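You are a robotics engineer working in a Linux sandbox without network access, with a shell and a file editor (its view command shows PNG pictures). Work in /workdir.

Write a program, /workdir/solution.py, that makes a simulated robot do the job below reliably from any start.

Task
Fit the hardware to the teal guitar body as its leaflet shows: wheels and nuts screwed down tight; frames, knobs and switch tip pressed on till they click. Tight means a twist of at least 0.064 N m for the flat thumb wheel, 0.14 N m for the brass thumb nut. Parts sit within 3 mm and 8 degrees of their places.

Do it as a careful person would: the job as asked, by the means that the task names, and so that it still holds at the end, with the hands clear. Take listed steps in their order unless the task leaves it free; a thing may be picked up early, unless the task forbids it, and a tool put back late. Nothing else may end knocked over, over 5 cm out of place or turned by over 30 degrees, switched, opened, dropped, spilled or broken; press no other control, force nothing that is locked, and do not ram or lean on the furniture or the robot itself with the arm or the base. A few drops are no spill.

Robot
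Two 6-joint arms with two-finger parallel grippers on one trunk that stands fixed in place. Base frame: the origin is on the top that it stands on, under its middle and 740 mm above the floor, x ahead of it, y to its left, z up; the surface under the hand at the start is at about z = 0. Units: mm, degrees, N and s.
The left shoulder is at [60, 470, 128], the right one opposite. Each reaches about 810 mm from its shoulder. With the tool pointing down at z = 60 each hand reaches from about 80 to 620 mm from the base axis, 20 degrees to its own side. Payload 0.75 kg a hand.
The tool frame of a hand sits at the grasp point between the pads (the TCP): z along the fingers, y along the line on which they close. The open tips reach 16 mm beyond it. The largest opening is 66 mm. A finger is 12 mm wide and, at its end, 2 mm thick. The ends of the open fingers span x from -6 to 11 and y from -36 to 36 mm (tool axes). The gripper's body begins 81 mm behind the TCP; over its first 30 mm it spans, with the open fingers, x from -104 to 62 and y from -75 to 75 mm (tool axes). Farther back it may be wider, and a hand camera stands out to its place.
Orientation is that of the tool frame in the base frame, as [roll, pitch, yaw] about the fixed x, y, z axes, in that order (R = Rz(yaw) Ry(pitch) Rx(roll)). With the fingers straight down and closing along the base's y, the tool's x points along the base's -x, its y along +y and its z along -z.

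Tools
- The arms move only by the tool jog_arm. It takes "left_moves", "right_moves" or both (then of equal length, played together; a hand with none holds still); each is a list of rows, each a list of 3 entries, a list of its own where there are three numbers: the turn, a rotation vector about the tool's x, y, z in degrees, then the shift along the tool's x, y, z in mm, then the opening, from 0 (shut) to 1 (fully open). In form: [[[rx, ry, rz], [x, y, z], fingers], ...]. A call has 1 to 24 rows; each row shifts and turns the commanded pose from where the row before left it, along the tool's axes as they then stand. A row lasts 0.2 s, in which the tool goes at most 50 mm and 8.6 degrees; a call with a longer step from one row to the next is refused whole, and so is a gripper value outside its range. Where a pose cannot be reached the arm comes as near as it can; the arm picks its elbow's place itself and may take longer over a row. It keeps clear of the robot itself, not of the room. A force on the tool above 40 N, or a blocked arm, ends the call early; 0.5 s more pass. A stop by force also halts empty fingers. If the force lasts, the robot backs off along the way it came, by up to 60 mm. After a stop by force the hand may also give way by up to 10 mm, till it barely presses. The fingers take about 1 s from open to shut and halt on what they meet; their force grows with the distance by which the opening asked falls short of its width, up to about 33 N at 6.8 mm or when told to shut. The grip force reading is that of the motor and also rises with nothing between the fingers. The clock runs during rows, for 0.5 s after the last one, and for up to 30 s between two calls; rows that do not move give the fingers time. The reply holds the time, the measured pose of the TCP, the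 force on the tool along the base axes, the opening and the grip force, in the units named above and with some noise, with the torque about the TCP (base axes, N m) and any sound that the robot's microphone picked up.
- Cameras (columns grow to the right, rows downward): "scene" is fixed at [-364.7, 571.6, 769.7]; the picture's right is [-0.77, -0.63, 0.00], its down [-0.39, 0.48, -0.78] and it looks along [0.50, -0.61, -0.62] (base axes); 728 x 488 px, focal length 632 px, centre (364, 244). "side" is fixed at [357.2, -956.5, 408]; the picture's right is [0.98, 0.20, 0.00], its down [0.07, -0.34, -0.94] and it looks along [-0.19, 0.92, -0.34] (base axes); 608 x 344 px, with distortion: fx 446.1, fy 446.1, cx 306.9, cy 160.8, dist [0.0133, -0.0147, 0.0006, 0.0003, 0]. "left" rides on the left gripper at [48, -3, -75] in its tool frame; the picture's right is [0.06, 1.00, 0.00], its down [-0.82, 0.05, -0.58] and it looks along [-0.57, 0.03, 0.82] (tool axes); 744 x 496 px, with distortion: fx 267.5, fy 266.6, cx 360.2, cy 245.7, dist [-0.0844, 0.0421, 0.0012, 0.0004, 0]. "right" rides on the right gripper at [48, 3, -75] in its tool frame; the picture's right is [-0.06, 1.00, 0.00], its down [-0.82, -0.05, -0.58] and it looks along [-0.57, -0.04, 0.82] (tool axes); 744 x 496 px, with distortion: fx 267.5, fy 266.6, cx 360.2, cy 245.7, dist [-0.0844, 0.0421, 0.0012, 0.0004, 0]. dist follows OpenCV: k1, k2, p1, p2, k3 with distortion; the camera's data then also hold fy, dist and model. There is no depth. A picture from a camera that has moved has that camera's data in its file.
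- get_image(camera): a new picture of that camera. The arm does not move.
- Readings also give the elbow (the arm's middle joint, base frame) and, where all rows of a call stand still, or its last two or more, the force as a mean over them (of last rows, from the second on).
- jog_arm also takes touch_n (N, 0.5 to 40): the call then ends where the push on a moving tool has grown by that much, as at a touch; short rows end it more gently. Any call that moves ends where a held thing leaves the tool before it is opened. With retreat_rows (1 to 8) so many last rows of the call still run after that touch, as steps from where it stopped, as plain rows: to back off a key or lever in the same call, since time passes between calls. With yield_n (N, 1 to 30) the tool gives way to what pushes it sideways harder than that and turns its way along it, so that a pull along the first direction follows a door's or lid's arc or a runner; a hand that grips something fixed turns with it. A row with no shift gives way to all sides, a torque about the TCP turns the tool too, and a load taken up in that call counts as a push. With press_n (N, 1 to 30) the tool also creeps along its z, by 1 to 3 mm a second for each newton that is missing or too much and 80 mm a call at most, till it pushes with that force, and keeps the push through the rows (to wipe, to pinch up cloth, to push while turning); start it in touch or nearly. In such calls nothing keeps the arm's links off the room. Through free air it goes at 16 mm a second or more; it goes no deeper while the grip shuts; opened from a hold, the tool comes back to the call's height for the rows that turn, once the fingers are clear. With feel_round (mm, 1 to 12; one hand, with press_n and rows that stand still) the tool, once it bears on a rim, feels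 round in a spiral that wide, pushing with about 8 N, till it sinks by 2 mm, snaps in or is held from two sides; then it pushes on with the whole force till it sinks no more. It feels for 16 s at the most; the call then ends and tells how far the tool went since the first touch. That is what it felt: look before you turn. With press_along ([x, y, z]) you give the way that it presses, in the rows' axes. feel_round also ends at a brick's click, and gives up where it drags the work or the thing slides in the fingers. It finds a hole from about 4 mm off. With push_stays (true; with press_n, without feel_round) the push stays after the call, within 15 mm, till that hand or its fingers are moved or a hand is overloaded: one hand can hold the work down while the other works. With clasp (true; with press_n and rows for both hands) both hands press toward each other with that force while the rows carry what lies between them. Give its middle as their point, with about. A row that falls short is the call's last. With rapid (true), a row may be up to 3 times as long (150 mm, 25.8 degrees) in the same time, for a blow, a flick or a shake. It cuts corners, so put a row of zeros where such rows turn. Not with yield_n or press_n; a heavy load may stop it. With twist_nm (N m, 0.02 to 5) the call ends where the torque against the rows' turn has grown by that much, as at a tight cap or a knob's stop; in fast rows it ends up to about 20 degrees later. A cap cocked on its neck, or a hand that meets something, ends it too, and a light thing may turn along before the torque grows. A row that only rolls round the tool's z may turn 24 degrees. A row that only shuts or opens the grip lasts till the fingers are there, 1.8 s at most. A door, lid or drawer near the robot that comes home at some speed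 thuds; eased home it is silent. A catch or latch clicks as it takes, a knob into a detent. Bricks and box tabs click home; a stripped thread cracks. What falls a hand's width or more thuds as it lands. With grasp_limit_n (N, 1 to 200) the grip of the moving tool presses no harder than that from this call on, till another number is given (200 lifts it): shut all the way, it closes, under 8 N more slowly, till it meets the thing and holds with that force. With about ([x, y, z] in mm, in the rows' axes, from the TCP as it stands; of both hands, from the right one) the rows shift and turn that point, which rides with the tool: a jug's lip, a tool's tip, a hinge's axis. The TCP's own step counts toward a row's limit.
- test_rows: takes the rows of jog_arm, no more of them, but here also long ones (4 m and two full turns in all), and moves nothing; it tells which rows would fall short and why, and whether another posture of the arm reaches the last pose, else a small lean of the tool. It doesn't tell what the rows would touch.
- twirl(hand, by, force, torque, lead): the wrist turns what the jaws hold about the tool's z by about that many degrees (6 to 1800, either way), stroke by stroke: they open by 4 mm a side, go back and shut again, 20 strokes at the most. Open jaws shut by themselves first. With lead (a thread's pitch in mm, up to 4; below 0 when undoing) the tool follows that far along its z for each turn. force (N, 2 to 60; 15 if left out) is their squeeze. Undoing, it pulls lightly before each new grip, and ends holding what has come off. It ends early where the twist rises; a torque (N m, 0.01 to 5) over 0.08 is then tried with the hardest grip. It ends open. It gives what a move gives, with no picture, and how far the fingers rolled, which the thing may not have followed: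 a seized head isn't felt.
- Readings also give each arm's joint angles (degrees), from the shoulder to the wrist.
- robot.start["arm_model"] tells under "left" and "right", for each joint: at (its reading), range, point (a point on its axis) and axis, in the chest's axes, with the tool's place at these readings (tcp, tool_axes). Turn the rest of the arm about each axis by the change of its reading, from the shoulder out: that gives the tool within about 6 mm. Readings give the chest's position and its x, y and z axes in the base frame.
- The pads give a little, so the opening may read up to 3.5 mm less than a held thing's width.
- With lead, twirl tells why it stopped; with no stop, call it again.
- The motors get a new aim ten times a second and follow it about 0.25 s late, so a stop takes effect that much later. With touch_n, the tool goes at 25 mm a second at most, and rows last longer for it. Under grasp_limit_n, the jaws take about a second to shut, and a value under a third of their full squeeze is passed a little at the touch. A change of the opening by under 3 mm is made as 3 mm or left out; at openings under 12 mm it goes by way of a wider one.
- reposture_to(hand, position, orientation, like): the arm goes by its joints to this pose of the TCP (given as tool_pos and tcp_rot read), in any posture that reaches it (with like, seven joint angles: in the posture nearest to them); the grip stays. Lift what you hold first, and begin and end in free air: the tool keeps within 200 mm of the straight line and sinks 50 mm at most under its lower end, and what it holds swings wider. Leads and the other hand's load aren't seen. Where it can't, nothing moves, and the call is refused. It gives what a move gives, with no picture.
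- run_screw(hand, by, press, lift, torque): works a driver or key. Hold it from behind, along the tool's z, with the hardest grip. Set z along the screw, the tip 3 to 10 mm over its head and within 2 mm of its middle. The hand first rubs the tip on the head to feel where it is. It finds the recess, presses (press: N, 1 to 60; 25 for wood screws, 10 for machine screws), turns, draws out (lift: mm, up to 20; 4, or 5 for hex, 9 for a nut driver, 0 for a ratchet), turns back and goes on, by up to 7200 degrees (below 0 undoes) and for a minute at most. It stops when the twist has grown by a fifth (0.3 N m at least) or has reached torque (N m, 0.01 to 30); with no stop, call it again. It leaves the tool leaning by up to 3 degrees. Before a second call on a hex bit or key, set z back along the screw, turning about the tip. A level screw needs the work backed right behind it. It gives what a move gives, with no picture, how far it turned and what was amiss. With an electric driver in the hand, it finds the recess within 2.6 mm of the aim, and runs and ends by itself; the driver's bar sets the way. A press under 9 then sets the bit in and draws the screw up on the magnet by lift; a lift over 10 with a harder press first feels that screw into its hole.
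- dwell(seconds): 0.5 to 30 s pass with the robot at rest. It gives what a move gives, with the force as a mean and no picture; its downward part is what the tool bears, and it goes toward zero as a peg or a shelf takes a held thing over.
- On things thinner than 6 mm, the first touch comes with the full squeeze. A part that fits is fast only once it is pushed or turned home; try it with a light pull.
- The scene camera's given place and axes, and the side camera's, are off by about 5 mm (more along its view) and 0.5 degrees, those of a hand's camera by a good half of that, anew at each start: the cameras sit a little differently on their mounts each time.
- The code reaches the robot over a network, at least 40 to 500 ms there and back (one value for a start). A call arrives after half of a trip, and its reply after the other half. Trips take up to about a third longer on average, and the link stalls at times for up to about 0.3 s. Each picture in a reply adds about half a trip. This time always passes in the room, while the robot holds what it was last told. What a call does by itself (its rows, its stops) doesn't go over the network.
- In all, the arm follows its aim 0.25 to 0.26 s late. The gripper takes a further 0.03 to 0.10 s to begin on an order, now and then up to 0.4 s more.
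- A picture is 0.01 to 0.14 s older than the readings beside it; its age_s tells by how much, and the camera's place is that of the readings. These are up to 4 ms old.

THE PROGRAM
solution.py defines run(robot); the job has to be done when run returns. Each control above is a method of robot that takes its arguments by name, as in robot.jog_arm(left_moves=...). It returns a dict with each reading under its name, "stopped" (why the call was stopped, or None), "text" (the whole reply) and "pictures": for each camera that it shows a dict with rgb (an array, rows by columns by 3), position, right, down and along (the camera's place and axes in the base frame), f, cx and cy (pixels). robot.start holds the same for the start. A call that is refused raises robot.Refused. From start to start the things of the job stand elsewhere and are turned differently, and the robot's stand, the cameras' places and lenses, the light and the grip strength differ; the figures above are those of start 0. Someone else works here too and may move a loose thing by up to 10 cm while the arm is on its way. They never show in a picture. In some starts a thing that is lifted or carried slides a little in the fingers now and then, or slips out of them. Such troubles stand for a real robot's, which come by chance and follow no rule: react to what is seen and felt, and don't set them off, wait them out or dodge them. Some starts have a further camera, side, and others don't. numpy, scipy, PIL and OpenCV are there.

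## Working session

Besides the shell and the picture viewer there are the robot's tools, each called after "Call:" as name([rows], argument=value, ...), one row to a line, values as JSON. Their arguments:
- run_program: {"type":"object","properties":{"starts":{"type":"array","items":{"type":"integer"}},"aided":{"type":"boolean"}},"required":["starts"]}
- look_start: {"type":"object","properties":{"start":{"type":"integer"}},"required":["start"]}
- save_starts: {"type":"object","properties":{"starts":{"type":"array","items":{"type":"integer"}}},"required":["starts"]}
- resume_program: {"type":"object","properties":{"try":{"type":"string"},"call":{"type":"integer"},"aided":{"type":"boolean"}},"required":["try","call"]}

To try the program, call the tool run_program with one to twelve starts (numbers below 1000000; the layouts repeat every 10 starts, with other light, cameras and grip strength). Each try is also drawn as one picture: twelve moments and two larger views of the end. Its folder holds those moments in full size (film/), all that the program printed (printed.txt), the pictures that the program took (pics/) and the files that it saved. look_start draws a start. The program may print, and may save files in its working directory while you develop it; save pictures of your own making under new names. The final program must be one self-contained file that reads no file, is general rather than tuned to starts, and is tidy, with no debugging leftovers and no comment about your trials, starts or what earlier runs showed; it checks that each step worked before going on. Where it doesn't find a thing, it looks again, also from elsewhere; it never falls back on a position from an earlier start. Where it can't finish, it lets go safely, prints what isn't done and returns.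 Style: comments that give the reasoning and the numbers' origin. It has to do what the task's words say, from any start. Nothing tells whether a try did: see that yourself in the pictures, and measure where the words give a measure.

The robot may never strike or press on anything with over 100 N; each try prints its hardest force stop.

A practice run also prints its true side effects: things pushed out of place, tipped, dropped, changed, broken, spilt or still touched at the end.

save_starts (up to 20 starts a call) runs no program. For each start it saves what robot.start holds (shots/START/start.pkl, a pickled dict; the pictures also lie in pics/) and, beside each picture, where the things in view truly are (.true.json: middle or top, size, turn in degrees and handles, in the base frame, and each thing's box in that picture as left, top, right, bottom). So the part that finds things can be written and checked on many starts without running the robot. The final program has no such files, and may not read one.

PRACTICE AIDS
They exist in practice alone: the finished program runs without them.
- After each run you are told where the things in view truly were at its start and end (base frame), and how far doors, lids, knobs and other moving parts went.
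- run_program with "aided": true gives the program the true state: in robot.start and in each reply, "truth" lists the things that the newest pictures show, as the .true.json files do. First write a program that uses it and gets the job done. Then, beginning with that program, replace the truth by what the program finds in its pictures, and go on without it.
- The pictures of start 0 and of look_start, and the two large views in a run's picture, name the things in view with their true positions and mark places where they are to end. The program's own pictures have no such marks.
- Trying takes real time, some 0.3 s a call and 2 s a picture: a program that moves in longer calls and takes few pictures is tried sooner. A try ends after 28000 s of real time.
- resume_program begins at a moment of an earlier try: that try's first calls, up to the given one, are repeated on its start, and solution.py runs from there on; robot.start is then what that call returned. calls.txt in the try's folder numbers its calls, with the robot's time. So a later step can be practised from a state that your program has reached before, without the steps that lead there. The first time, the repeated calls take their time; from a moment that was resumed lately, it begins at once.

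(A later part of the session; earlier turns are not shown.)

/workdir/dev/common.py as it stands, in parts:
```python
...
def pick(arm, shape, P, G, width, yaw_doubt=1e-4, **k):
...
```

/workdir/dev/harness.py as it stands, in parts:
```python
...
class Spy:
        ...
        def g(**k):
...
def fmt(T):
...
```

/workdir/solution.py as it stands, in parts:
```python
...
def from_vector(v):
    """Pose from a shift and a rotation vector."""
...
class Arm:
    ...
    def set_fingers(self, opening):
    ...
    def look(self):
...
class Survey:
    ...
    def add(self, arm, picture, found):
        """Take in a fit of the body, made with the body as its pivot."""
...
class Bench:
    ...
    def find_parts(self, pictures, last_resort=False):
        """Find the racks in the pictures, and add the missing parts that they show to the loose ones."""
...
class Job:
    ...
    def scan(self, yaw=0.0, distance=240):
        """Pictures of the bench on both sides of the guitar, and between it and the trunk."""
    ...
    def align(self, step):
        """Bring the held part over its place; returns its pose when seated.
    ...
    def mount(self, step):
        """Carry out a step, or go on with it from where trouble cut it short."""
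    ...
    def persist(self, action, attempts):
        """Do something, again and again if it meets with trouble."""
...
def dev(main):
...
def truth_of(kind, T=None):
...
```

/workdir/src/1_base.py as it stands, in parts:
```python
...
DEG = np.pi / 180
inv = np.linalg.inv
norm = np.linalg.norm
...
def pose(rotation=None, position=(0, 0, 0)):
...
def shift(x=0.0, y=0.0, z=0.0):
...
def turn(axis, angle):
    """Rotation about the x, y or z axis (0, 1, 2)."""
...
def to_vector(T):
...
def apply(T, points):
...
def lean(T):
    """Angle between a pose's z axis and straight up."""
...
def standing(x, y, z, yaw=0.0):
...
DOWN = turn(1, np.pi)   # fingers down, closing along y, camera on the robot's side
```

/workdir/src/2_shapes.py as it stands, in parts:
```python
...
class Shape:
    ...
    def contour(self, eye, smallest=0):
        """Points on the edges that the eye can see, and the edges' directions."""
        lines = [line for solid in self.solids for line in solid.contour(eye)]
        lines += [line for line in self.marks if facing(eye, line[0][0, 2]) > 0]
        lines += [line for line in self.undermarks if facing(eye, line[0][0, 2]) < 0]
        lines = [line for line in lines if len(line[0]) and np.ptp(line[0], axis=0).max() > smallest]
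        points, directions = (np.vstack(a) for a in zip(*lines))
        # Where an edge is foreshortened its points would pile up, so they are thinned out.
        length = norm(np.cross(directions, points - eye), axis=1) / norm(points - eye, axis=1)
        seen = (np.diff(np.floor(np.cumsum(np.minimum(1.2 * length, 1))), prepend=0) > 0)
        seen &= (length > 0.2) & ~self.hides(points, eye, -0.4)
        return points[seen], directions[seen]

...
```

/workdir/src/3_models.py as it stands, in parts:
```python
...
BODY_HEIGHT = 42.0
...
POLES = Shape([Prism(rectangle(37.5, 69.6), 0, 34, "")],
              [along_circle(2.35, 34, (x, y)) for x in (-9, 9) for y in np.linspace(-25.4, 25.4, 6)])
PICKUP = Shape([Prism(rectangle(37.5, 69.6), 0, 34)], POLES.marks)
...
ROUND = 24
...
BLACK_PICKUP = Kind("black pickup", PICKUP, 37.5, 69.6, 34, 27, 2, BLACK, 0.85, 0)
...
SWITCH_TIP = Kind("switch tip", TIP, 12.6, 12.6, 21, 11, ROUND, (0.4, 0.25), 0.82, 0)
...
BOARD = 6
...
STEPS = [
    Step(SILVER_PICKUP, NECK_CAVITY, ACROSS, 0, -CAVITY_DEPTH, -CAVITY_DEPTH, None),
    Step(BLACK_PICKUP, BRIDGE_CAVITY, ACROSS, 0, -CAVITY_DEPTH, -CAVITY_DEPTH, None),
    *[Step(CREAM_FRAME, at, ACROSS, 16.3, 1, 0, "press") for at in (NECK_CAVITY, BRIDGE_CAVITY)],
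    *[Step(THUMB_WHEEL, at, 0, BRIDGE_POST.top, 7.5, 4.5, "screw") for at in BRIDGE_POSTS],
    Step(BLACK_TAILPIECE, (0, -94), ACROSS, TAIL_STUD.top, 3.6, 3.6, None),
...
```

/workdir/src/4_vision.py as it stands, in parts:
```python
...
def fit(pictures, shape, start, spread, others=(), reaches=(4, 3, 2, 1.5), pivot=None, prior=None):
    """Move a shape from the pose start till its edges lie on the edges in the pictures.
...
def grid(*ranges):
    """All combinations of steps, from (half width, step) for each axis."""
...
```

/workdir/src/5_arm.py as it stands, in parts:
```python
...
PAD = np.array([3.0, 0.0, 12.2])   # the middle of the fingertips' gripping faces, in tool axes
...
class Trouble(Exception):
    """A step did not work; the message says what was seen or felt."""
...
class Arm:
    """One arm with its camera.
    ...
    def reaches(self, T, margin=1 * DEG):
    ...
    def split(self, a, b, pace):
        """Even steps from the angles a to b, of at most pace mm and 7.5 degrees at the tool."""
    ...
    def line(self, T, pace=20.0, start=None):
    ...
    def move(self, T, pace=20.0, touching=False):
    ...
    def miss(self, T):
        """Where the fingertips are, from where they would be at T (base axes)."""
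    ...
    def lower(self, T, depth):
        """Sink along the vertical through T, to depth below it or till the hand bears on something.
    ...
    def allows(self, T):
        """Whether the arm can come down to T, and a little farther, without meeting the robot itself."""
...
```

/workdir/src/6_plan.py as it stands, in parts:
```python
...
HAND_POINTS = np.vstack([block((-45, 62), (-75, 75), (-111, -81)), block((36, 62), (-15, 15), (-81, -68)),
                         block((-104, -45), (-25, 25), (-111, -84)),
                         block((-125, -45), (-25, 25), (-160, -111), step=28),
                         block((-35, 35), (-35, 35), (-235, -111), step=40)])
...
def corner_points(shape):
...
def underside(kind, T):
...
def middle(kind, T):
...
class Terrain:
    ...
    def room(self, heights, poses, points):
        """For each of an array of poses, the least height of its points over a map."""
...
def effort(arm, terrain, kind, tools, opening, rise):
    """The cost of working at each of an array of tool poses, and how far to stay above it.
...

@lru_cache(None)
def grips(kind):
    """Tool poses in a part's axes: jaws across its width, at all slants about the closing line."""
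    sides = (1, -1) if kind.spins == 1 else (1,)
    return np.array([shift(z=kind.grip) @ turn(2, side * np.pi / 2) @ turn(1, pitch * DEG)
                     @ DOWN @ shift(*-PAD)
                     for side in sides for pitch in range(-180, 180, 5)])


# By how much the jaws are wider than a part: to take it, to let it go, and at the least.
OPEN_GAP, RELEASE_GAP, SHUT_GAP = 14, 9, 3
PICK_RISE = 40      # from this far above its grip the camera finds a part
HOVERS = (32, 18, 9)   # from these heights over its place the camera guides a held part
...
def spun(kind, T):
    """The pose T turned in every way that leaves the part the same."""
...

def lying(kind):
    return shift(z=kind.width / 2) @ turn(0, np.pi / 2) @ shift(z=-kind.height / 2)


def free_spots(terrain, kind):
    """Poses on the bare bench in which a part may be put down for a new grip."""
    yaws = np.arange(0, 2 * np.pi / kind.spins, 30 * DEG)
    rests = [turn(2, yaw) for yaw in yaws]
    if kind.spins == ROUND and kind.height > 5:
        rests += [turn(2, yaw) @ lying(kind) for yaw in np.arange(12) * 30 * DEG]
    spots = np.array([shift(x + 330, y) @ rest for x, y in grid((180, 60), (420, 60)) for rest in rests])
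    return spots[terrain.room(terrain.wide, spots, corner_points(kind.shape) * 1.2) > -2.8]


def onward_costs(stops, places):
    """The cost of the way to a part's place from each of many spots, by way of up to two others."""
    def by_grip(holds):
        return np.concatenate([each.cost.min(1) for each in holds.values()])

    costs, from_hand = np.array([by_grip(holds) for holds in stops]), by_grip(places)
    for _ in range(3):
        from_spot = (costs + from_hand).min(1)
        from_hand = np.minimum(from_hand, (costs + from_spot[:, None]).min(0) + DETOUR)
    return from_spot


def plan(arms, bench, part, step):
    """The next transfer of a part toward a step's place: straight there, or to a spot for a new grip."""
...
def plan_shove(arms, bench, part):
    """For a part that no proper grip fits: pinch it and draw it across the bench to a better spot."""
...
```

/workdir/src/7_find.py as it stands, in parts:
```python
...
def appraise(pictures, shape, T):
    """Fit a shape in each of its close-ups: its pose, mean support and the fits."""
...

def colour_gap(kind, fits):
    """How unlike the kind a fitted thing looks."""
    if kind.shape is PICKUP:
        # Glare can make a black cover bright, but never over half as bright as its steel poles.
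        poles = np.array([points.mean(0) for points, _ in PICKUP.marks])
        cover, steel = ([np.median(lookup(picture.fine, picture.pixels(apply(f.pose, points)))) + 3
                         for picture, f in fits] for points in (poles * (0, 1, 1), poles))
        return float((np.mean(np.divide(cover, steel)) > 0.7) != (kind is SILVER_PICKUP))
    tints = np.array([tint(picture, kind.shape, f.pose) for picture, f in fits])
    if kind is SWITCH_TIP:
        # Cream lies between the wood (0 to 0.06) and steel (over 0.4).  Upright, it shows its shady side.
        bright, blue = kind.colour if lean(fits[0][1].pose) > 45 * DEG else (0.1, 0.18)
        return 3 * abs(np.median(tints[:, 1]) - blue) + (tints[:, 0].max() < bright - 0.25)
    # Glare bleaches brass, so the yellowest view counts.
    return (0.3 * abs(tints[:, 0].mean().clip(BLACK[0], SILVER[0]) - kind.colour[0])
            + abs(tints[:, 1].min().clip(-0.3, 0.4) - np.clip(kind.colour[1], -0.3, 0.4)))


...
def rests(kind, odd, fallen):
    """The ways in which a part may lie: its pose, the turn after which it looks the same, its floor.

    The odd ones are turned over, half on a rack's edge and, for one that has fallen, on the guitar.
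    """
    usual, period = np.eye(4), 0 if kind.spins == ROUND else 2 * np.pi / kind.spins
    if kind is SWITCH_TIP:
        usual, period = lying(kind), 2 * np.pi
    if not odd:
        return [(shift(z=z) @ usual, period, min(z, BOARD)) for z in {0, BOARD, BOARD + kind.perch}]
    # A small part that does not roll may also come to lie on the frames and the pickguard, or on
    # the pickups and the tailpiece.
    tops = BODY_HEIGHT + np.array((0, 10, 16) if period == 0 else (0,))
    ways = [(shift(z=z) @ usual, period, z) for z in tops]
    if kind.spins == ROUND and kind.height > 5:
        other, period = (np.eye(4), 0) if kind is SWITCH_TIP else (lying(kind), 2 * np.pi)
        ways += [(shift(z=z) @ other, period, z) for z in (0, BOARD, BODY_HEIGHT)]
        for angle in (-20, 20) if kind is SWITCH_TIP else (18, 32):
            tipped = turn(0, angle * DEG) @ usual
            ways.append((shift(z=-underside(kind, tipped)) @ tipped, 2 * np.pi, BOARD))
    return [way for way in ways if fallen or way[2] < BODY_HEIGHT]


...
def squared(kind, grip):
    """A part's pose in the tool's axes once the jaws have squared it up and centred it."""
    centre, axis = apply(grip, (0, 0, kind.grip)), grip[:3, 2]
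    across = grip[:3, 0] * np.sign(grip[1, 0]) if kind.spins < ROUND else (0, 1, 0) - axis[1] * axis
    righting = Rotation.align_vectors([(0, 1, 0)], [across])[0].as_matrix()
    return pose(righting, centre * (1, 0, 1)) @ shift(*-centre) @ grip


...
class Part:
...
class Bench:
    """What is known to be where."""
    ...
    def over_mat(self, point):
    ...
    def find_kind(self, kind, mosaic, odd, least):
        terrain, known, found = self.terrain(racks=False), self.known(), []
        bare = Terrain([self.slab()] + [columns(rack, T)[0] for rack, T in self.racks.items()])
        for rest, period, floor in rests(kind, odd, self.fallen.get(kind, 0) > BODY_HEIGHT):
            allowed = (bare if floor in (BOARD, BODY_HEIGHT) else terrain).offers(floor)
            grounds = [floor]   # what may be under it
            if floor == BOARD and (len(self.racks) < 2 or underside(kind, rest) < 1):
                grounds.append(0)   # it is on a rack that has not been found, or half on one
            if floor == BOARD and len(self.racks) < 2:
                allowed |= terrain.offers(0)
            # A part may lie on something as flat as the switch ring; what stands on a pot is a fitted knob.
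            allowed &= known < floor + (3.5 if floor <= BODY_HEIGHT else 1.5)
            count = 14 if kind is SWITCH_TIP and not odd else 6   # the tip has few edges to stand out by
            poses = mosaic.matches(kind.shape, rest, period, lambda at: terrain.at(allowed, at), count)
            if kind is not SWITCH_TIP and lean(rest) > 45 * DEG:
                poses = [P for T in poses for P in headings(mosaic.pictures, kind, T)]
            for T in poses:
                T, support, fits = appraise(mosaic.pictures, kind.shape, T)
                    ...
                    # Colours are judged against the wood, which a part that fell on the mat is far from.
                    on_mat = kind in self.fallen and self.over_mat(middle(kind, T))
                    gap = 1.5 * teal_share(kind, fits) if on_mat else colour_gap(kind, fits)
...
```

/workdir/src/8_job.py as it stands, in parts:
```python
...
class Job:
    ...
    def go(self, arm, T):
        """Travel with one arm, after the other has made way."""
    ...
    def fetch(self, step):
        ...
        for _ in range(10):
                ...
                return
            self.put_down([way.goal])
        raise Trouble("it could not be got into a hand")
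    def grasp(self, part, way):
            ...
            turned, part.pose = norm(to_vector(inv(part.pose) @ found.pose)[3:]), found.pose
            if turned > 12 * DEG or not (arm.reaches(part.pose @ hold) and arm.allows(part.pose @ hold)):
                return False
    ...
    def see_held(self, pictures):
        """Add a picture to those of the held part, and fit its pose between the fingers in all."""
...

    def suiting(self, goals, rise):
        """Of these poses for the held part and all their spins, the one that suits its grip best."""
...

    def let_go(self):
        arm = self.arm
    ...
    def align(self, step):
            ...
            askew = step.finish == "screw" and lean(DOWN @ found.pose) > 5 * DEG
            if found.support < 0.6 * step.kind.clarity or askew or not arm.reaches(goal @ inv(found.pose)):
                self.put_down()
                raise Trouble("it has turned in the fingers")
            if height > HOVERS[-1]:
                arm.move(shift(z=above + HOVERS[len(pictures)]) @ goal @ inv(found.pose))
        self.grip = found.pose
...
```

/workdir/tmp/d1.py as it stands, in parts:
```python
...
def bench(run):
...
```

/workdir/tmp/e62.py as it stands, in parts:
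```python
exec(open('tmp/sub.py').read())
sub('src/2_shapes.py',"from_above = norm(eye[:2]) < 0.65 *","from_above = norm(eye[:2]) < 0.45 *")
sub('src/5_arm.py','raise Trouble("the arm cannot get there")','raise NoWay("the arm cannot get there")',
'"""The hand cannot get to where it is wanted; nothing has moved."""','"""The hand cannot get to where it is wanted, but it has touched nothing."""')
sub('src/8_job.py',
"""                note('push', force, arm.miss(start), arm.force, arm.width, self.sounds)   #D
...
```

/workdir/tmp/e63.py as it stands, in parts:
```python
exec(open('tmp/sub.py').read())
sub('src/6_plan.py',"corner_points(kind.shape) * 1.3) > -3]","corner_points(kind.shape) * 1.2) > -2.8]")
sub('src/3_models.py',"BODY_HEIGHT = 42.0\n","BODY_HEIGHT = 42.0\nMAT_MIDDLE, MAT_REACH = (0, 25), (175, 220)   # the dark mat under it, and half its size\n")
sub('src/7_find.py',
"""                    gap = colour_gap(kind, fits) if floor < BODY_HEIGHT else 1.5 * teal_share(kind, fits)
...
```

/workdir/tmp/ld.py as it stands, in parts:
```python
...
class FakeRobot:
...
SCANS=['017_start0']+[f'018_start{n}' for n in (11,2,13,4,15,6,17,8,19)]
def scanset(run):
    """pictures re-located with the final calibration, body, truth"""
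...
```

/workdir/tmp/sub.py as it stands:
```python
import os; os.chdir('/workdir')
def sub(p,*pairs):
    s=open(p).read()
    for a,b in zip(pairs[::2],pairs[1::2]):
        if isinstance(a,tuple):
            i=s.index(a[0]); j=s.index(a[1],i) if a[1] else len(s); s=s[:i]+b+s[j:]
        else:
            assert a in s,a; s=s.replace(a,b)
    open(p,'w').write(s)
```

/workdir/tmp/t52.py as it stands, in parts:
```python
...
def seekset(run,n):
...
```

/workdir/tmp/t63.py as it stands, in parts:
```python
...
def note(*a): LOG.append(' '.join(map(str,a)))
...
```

```bash
cd /workdir && cat > tmp/t71.py <<'P'
exec(open('tmp/t52.py').read().split("CASES=")[0])
def poles(fits):
    out=[]
    for p,f in fits:
        try: g=fit([p],POLES,f.pose,(0.5,0.5,0.3,0.003,0.003,0.01),(),(2,1.5)); out.append('%.2f/%d'%(g.support,g.count))
        except ValueError: out.append(None)
    return out
for run in SCANS:
    P,B,T,arms=scanset(run); P=[p for p in P if p.tag=='scan']
    for t in T:
        if 'pickup' in t['name'] and 'frame' not in t['name']:
            best=max((appraise(P,PICKUP,standing(*t['centre'][:2],0,(t['yaw']+a)*DEG)) for a in (0,90)),key=lambda r:r[1])
            print(run,t['name'],round(best[1],2),poles(best[2]))
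for n in (230,245,342):
    P,B,arms=seekset('032_start142',n)
    for name,R in (('up',np.eye(4)),('down',turn(1,np.pi)),('side',turn(1,np.pi/2)),('side2',turn(1,-np.pi/2))):
        R=R@shift(z=-17); R=shift(z=-underside(BLACK_PICKUP,R))@R
        best=max((appraise(P,PICKUP,standing(303,241,0,(127+a)*DEG)@R) for a in (0,90)),key=lambda r:r[1])
        print(n,name,round(best[1],2),poles(best[2]))
P
time python3 tmp/t71.py
```

```text
017_start0 silver pickup 0.77 ['0.52/168', '1.00/168', '0.87/151', '0.84/168']
017_start0 black pickup 0.95 ['1.00/140', '1.00/168', '1.00/163', '1.00/165']
018_start11 silver pickup 0.78 ['0.46/168', '1.00/167', '1.00/163']
018_start11 black pickup 0.99 ['1.00/168', '0.99/168', '1.00/168', '1.00/167']
018_start2 silver pickup 0.75 ['0.55/168', '0.61/168', '0.80/168', '0.97/167']
018_start2 black pickup 0.94 ['1.00/168', '1.00/164', '1.00/168', '1.00/167']
018_start13 silver pickup 0.43 ['0.15/162', '0.85/168', '0.18/135', '0.12/140']
018_start13 black pickup 0.79 ['0.90/168', '0.86/168', '0.89/168', '1.00/167']
018_start4 silver pickup 0.85 ['0.91/168', '1.00/168', '1.00/168', '1.00/149']
018_start4 black pickup 0.98 ['1.00/168', '1.00/162', '1.00/162']
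018_start15 silver pickup 0.64 ['0.40/168', '0.96/168', '0.36/159', '1.00/167']
018_start15 black pickup 0.97 ['1.00/168', '1.00/151', '1.00/159']
018_start6 silver pickup 0.91 ['0.86/168', '1.00/163', '1.00/160']
018_start6 black pickup 0.69 ['0.85/167', '0.87/167', '0.85/168', '0.84/164']
018_start17 silver pickup 0.81 ['0.92/168', '0.88/168', '1.00/168', '1.00/165']
018_start17 black pickup 0.87 ['1.00/168', '1.00/167', '1.00/167', '1.00/167']
018_start8 silver pickup 0.75 ['0.89/168', '0.54/168', '1.00/166', '1.00/162']
018_start8 black pickup 0.87 ['0.99/168', '0.91/168', '1.00/168', '1.00/164']
018_start19 silver pickup 0.81 ['0.89/168', '0.23/168', '0.99/144', '1.00/167']
018_start19 black pickup 0.77 ['0.55/168', '1.00/168', '1.00/122', '0.87/166']
230 up 0.0 []
230 down 0.0 []
230 side 0.07 ['0.02/127']
230 side2 0.0 []
245 up 0.0 []
245 down 0.0 []
245 side 0.0 []
245 side2 0.43 ['0.05/128']
342 up 0.46 ['0.00/168', '0.00/165', '0.00/168', '0.01/165']
342 down 0.96 [None, None, None, None]
342 side 0.56 [None, '0.29/123', '0.30/135', '0.17/141']
342 side2 0.67 [None, None, None, '0.01/143']
real	0m3.729s
user	0m3.204s
sys	0m0.615s
```

```bash
cd /workdir && cat > tmp/e70.py <<'P'
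exec(open('tmp/sub.py').read())
sub('src/2_shapes.py',
"        points, directions = (np.vstack(a) for a in zip(*lines))\n        # Where an edge",
"        points, directions = (np.vstack(a) for a in zip(*lines, np.zeros((2, 0, 3))))\n        # Where an edge")
sub('src/6_plan.py',
('@lru_cache(None)\ndef grips','# By how much'),
'''@lru_cache(None)
def grips(kind):
    """Tool poses in a part's axes: jaws across its width, at all slants about the closing line."""
    frames = [shift(z=kind.grip)] + [shift(z=kind.grip) @ turn(2, np.pi)] * (kind.spins == 1)
    if kind.shape is PICKUP:   # one that has fallen on its side is taken by its top and its underside
        frames += [shift(z=kind.height / 2) @ turn(1, side * np.pi / 2) for side in (-1, 1)]
    return np.array([frame @ turn(2, np.pi / 2) @ turn(1, pitch * DEG) @ DOWN @ shift(*-PAD)
                     for frame in frames for pitch in range(-180, 180, 5)])


''',
('def lying(kind)','def free_spots'),
'''def resting(kind, tilt):
    """The pose of a part that is tilted so and set down with its middle over the origin."""
    T = tilt @ shift(z=-kind.height / 2)
    return shift(z=-underside(kind, T)) @ T


def lying(kind):
    """A round part on its side, or a pickup on its end: half way to being turned over."""
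    return resting(kind, turn(0, np.pi / 2))


''',
"    if kind.spins == ROUND and kind.height > 5:\n        rests +=",
"    if kind.shape is PICKUP or (kind.spins == ROUND and kind.height > 5):\n        rests +=",
)
sub('src/7_find.py',
'''    if kind.shape is PICKUP:
        # Glare can make''',
'''    if kind.shape is PICKUP:
        up = fits[0][1].pose[2, 2]
        if up < -0.5:   # a plain block, unless it is in truth the right way up
            return 1.0 if shows_poles(fits, shift(z=kind.height) @ turn(1, np.pi)) else 0.3
        if not shows_poles(fits, np.eye(4)):
            return 1.0
        if up < 0.5:
            return 0.0
        # Glare can make''',
'def colour_gap(kind, fits):',
'''def shows_poles(fits, change):
    """Whether a fitted pickup, with this change of its pose, shows its poles in any of the pictures."""
    poles = [fit([picture], POLES, f.pose @ change, (0.5, 0.5, 0.3, 0.003, 0.003, 0.01), (), (2, 1.5))
             for picture, f in fits]
    return any(found.support > 0.55 and found.count > 40 for found in poles)


def colour_gap(kind, fits):''',
('    if kind.spins == ROUND and kind.height > 5:\n        other, period','    return [way for way'),
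'''    others = []
    if kind.shape is PICKUP and fallen > 0:
        others = [(resting(kind, turn(axis, angle * DEG)), period * 180 / angle)
                  for axis, angle in ((0, 90), (1, 90), (1, 180))]
    if kind.spins == ROUND and kind.height > 5:
        others = [(np.eye(4), 0) if kind is SWITCH_TIP else (lying(kind), 2 * np.pi)]
        ways += [(resting(kind, turn(0, angle * DEG) @ usual), 2 * np.pi, BOARD)
                 for angle in ((-20, 20) if kind is SWITCH_TIP else (18, 32))]
    ways += [(shift(z=z) @ other, period, z) for other, period in others for z in (0, BOARD, BODY_HEIGHT)]
''',
"if fallen or way[2] < BODY_HEIGHT]","if fallen > BODY_HEIGHT or way[2] < BODY_HEIGHT]",
"rests(kind, odd, self.fallen.get(kind, 0) > BODY_HEIGHT)","rests(kind, odd, self.fallen.get(kind, 0))",
"    The odd ones are turned over, half on a rack's edge and, for one that has fallen, on the guitar.\n",
"    The odd ones are turned over, half on a rack's edge and, if it has fallen from that high, on the guitar.\n",
"            if kind is not SWITCH_TIP and lean(rest) > 45 * DEG:","            if kind.spins == ROUND and kind is not SWITCH_TIP and lean(rest) > 45 * DEG:",
"on_mat = kind in self.fallen and self.over_mat(middle(kind, T))","on_mat = kind in self.fallen and kind.shape is not PICKUP and self.over_mat(T[:3, 3])",
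('    centre, axis = apply(grip, (0, 0, kind.grip))','    righting ='),
'''    centre, axes = middle(kind, grip), grip[:3, :3].T
    across = max([*axes, *-axes], key=lambda axis: axis[1])
    if kind.spins == ROUND:
        across = (0, 1, 0) - axes[2, 1] * axes[2]
''',
)
sub('src/8_job.py',
('    def suiting(self','    def let_go'),
'''    def has_room(self, arm, tool):
        """Whether a planned pose still does after a close look has changed it."""
        terrain = self.bench.terrain()
        return arm.reaches(tool) and terrain.room(terrain.wide, tool[None], HAND_POINTS)[0] > 0

    def suiting(self, goals, rise):
        """Of these poses for the held part and all their spins, the one that suits its grip best."""
        kind, terrain = self.held, self.bench.terrain()
        goals = np.concatenate([spun(kind, goal) for goal in goals])
        cost, _ = effort(self.arm, terrain, kind, goals @ inv(self.grip), kind.width + SHUT_GAP, rise)
        return goals[cost.argmin()] if np.isfinite(cost.min()) else None

    def spot_for_held(self, wanted):
        """Where to put the held part down: at the wanted pose, if there is one and the grip allows."""
        kind, taken, seen = self.held, self.grip, self.see_held([]).pose
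        options = [] if wanted is None else [(seen, [wanted])]
        if options and norm(to_vector(inv(taken) @ seen)[3:]) < 12 * DEG:
            options.append((taken, [wanted]))   # set down so little askew, it falls flat by itself
        # One that has turned too far in the fingers to be laid flat is set on its lowest corner.
        free, hanging = free_spots(self.bench.terrain(), kind), resting(kind, pose((DOWN @ seen)[:3, :3]))
        for grip, goals in options + [(seen, free), (seen, [shift(*T[:2, 3]) @ hanging for T in free])]:
            self.grip = grip
            goal = self.suiting(goals, PICK_RISE)
            if goal is not None:
                return goal
        raise Trouble("there is no place to put it down")

    def put_down(self, wanted=None):
        arm, kind, goal = self.arm, self.held, self.spot_for_held(wanted)
        tool = goal @ inv(self.grip)
        self.go(arm, shift(z=30) @ tool)
        corrected = goal @ inv(self.see_held([]).pose)
        if self.has_room(arm, corrected):
            tool = corrected
        for height in (20, 13, 6):
            arm.move(shift(z=height) @ tool)
        arm.lower(tool, 12)
        note('put down', fmt(goal), 'sunk %.1f' % -arm.miss(tool)[2], tool is corrected)   #D
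        self.bench.loose.append(Part(kind, shift(*arm.miss(tool)[:2]) @ goal))
        self.let_go()

''',
"self.put_down([way.goal])","self.put_down(way.goal)",
"            if turned > 12 * DEG or not (arm.reaches(part.pose @ hold) and arm.allows(part.pose @ hold)):",
"            if turned > 12 * DEG or not (self.has_room(arm, part.pose @ hold) and arm.allows(part.pose @ hold)):",
"            if found.support < 0.6 * step.kind.clarity or askew or not arm.reaches(goal @ inv(found.pose)):\n",
"            tool = goal @ inv(found.pose)\n            if found.support < 0.6 * step.kind.clarity or askew or not self.has_room(arm, tool):\n",
"                arm.move(shift(z=above + HOVERS[len(pictures)]) @ goal @ inv(found.pose))","                arm.move(shift(z=above + HOVERS[len(pictures)]) @ tool)",
)
P
python3 tmp/e70.py && cat tmp/t62.py && grep -n "def lean" -A4 src/1_base.py
```

```text
exec(open('tmp/ld.py').read())
B,cal=pickle.load(open('runs/031_start130/cal.pkl','rb')); arms=[]
for side,off,m in cal: a=Arm(FakeRobot(0),side,[]); a.offsets=off; a.mount=m; a.allows=lambda T:True; arms.append(a)
for kind,i in ((BLACK_KNOB,14),(THUMB_NUT,9),(THUMB_WHEEL,5)):
    b=Bench(arms,B); b.card,b.card_margin=standing(523,40,0,0),10; b.done=STEPS[:i]
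    part=Part(kind,standing(510,-420,0)@shift(z=kind.height)@turn(0,np.pi)); b.loose=[part]
    t=b.terrain(without=part)
    for name,T in (('down',part.pose),('side',standing(390,-360,0)@lying(kind)),('up',standing(390,-360,0))):
        h=Holds(arms[0],t,kind,T); ok=np.isfinite(h.cost).any(1); print(kind.name,name,np.arange(-180,180,5)[ok])
    for _ in range(4):
        w=plan(arms,b,part,STEPS[i]); print('  ',w.cost,w.purpose,fmt(w.pick@DOWN),fmt(w.goal))
        if w.purpose=='fit' or not np.isfinite(w.cost): break
        part.pose=w.goal
66:def lean(T):
67-    """Angle between a pose's z axis and straight up."""
68-    return np.arccos(np.clip(T[2, 2], -1, 1))
69-
70-
```

```bash
cd /workdir && cat > tmp/t72.py <<'P'
exec(open('tmp/ld.py').read())
B,cal=pickle.load(open('runs/032_start142/cal.pkl','rb')); arms=[]
for side,off,m in cal: a=Arm(FakeRobot(0),side,[]); a.offsets=off; a.mount=m; a.allows=lambda T:True; arms.append(a)
kind,i=BLACK_PICKUP,1
for at in ((303,241,127),(303,241,37),(150,250,0),(480,300,80)):
  for name,R in (('down',turn(1,np.pi)),('side',turn(1,np.pi/2)),('end',turn(0,np.pi/2))):
    b=Bench(arms,B); b.card,b.card_margin=standing(523,40,0,0),10; b.done=STEPS[:i]
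    part=Part(kind,standing(at[0],at[1],0,at[2]*DEG)@resting(kind,R)); b.loose=[part]; t0=time.time(); out=[]
    for _ in range(5):
        w=plan(arms,b,part,STEPS[i])
        if not np.isfinite(w.cost):
            w=plan_shove(arms,b,part)
            if w is None: out.append('NONE'); break
        out.append('%s %.1f %s lean %.0f->%.0f at %s'%(w.arm.side[0],w.cost,w.purpose,lean(w.pick@DOWN)/DEG,lean(w.goal@inv(w.start)@w.pick@DOWN)/DEG,np.round(np.r_[middle(kind,w.goal)])))
        if w.purpose=='fit': break
        part.pose=w.goal
    print(at,name,'%.0fs'%(time.time()-t0),' | '.join(out))
P
time python3 tmp/t72.py; python3 tmp/t62.py | grep -v "\[" | cut -c1-150
```

```text
(303, 241, 127) down 4s l 0.0 shove lean 0->0 at [303. 281.  17.] | l 0.0 shove lean 0->0 at [303. 321.  17.] | l 0.0 shove lean 0->0 at [303. 361.  17.] | l 0.0 shove lean 0->0 at [303. 401.  17.] | l 0.0 shove lean 0->0 at [343. 401.  17.]
(303, 241, 127) side 5s l 0.0 shove lean 0->0 at [303. 281.  19.] | l 0.0 shove lean 0->0 at [303. 321.  19.] | l 0.0 shove lean 0->0 at [303. 361.  19.] | l 0.0 shove lean 0->0 at [303. 401.  19.] | l 0.0 shove lean 0->0 at [343. 401.  19.]
(303, 241, 127) end 1s l 12.4 regrip lean 45->45 at [510. 360.  17.] | l 2.1 fit lean 20->20 at [341. -58.  41.]
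(303, 241, 37) down 5s l 0.0 shove lean 0->0 at [263. 241.  17.] | l 0.0 shove lean 0->0 at [223. 241.  17.] | l 0.0 shove lean 0->0 at [223. 201.  17.] | l 0.0 shove lean 0->0 at [223. 241.  17.] | l 0.0 shove lean 0->0 at [223. 201.  17.]
(303, 241, 37) side 5s l 0.0 shove lean 0->0 at [263. 241.  19.] | l 0.0 shove lean 0->0 at [223. 241.  19.] | l 0.0 shove lean 0->0 at [223. 201.  19.] | l 0.0 shove lean 0->0 at [223. 241.  19.] | l 0.0 shove lean 0->0 at [223. 201.  19.]
(303, 241, 37) end 1s l 12.5 regrip lean 45->45 at [210. 360.  17.] | l 2.1 fit lean 20->20 at [341. -58.  41.]
(150, 250, 0) down 4s l 0.0 shove lean 0->0 at [190. 250.  17.] | l 0.0 shove lean 0->0 at [190. 210.  17.] | l 0.0 shove lean 0->0 at [190. 170.  17.] | l 0.0 shove lean 0->0 at [190. 210.  17.] | l 0.0 shove lean 0->0 at [190. 170.  17.]
(150, 250, 0) side 5s l 0.0 shove lean 0->0 at [190. 250.  19.] | l 0.0 shove lean 0->0 at [190. 210.  19.] | l 0.0 shove lean 0->0 at [190. 170.  19.] | l 0.0 shove lean 0->0 at [190. 210.  19.] | l 0.0 shove lean 0->0 at [190. 170.  19.]
(150, 250, 0) end 2s l 0.0 shove lean 0->0 at [190. 250.  35.] | l 12.8 regrip lean 45->45 at [210. 360.  17.] | l 2.1 fit lean 20->20 at [341. -58.  41.]
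(480, 300, 80) down 5s l 0.2 shove lean 0->0 at [440. 300.  17.] | l 0.0 shove lean 0->0 at [440. 340.  17.] | l 0.0 shove lean 0->0 at [440. 380.  17.] | l 0.0 shove lean 0->0 at [480. 380.  17.] | l 0.0 shove lean 0->0 at [440. 380.  17.]
(480, 300, 80) side 5s l 0.2 shove lean 0->0 at [440. 300.  19.] | l 0.0 shove lean 0->0 at [440. 340.  19.] | l 0.0 shove lean 0->0 at [440. 380.  19.] | l 0.0 shove lean 0->0 at [480. 380.  19.] | l 0.0 shove lean 0->0 at [440. 380.  19.]
(480, 300, 80) end 3s l 0.0 shove lean 0->0 at [480. 340.  35.] | l 0.0 shove lean 0->0 at [480. 380.  35.] | l 12.9 regrip lean 35->55 at [510. 360.  17.] | l 2.1 fit lean 20->20 at [341. -58.  41.]
   21.473543 regrip (504.8 -425.2 19.0|-0.0 -50.0 45.0) (383.2 -356.1 12.6|90.0 0.0 60.0)
   10.7652855 regrip (398.5 -364.9 21.4|-0.0 40.0 -30.0) (510.0 -300.0 0.0|0.0 0.0 -30.0)
   0.01444295 fit (512.9 -299.2 19.7|0.0 -0.0 15.0) (250.5 -190.3 44.5|0.0 0.0 14.5)
   22.666954 regrip (515.1 -411.2 15.6|-0.0 40.0 60.0) (507.1 -425.1 9.5|-90.0 0.0 -30.0)
   11.444574 regrip (515.6 -410.2 18.8|-0.0 40.0 60.0) (510.0 -300.0 0.0|0.0 0.0 -30.0)
   0.46276668 fit (512.9 -299.2 19.2|0.0 -0.0 15.0) (374.8 -155.4 57.6|0.0 0.0 -45.5)
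   28.140978 regrip (515.1 -411.2 14.4|-0.0 40.0 60.0) (508.5 -422.6 9.5|-90.0 0.0 -30.0)
   12.337825 regrip (515.8 -409.9 20.1|-0.0 40.0 60.0) (510.0 -300.0 0.0|0.0 0.0 -30.0)
   1.0850666 fit (512.9 -299.2 17.5|0.0 -0.0 15.0) (371.2 -107.4 46.5|0.0 0.0 -45.5)
real	0m44.081s
user	0m44.033s
sys	0m0.196s
```

```bash
cd /workdir && python3 - <<'P'
exec(open('tmp/sub.py').read())
sub('src/6_plan.py',
('    spots = np.array([shift(x + 330, y)','def onward_costs'),
'''    spots = [shift(x + 330, y) @ rest for x, y in grid((180, 60), (420, 60)) for rest in rests]
    rims = corner_points(kind.shape) * 1.2
    return [T for T in spots if not terrain.at(terrain.wide, apply(T, rims)).any()]


''')
P
time python3 tmp/t72.py
```

```text
(303, 241, 127) down 6s l 21.3 regrip lean 45->45 at [330. 240.  35.] | r 10.8 fit lean 50->40 at [341. -58.  41.]
(303, 241, 127) side 5s l 19.4 regrip lean 45->45 at [150. 120.  35.] | r 9.1 fit lean 50->40 at [341. -58.  41.]
(303, 241, 127) end 3s l 12.4 regrip lean 45->45 at [510. 360.  17.] | l 2.1 fit lean 20->20 at [341. -58.  41.]
(303, 241, 37) down 5s l 24.5 regrip lean 35->55 at [330. 240.  35.] | r 10.8 fit lean 50->40 at [341. -58.  41.]
(303, 241, 37) side 5s l 20.4 regrip lean 40->50 at [150. 120.  35.] | r 9.1 fit lean 50->40 at [341. -58.  41.]
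(303, 241, 37) end 3s l 12.5 regrip lean 45->45 at [210. 360.  17.] | l 2.1 fit lean 20->20 at [341. -58.  41.]
(150, 250, 0) down 9s l 0.0 shove lean 0->0 at [190. 250.  17.] | l 23.6 regrip lean 35->55 at [330. 240.  35.] | r 10.8 fit lean 50->40 at [341. -58.  41.]
(150, 250, 0) side 9s l 0.0 shove lean 0->0 at [190. 250.  19.] | l 20.4 regrip lean 40->50 at [150. 120.  35.] | r 9.1 fit lean 50->40 at [341. -58.  41.]
(150, 250, 0) end 6s l 12.5 regrip lean 10->10 at [150. 120.  35.] | r 9.1 fit lean 50->40 at [341. -58.  41.]
(480, 300, 80) down 6s l 23.1 regrip lean 35->55 at [330. 240.  35.] | r 10.8 fit lean 50->40 at [341. -58.  41.]
(480, 300, 80) side 6s l 23.1 regrip lean 55->35 at [330. 180.  35.] | r 11.3 regrip lean 45->45 at [ 330. -360.   17.] | r 0.0 fit lean 0->0 at [341. -58.  41.]
(480, 300, 80) end 5s l 12.6 regrip lean 10->10 at [150. 120.  35.] | r 9.1 fit lean 50->40 at [341. -58.  41.]
real	1m6.894s
user	1m6.739s
sys	0m0.287s
```

```bash
cd /workdir && cat > dev/tumble.py <<'P'
# recovery test: the pickups are let fall from a rolled hand
def main(robot):
    job = Job(robot); dropped = set(); align = job.align
    seed = int(abs(robot.start['right_tool_pos'][0]) * 10 + abs(robot.start['left_force'][0]) * 10)
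    def dropping(step):
        i = STEPS.index(step)
        if i not in dropped:
            dropped.add(i); arm = job.arm; h = (25, 70)[(seed + i) % 2]
            c = shift(*apply(arm.tool, PAD)); ax = (arm.tool @ job.grip)[:3, 1]
            for a in (58, -58, 50, -50):
                T = shift(z=h) @ c @ from_vector(np.r_[0, 0, 0, ax * a * DEG]) @ inv(c) @ arm.tool
                if job.has_room(arm, T) and arm.allows(T): break
            else: T = shift(z=70) @ arm.tool
            arm.move(shift(z=h) @ arm.tool); arm.move(T)
            arm.set_fingers(66); arm.move(shift(z=50) @ arm.tool); arm.set_fingers(0); arm.look()
            note('DROP', 30 + h, fmt(arm.tool), truth_of(step.kind, arm.tool))
            raise Trouble('dropped')
        return align(step)
    job.align = dropping
    try:
        job.persist(job.survey, 3)
        job.persist(lambda: job.bench.find_parts(job.scan()), 3)
        for step in STEPS[:2]:
            try: job.persist(lambda: job.mount(step), 8)
            except Trouble as t:
                note('FAILED', t); print('failed', STEPS.index(step), t)
                job.persist(job.withdraw, 3)
                job.bench.done.append(step); job.placed, job.thread, job.lost = False, None, None
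        job.persist(job.withdraw, 3)
    finally:
        if job.bench: pickle.dump((job.bench.body, [(a.side, a.offsets, a.mount) for a in job.arms]), open('cal.pkl', 'wb'))
run = dev(main)
P
cat mk.sh; ./mk.sh dev/tumble.py && python3 -c "import ast;ast.parse(open('solution.py').read())"
```

```text
#!/bin/bash
# usage: mk.sh [dev script]  -> builds solution.py (without a script: the final file, with the #D lines stripped)
cd /workdir
if [ -z "$1" ]; then cat src/[0-9]*.py | grep -v '#D$' > solution.py; else cat src/[0-9]*.py dev/harness.py "$@" > solution.py; fi
python3 -m py_compile solution.py && wc -l solution.py
2566 solution.py
```

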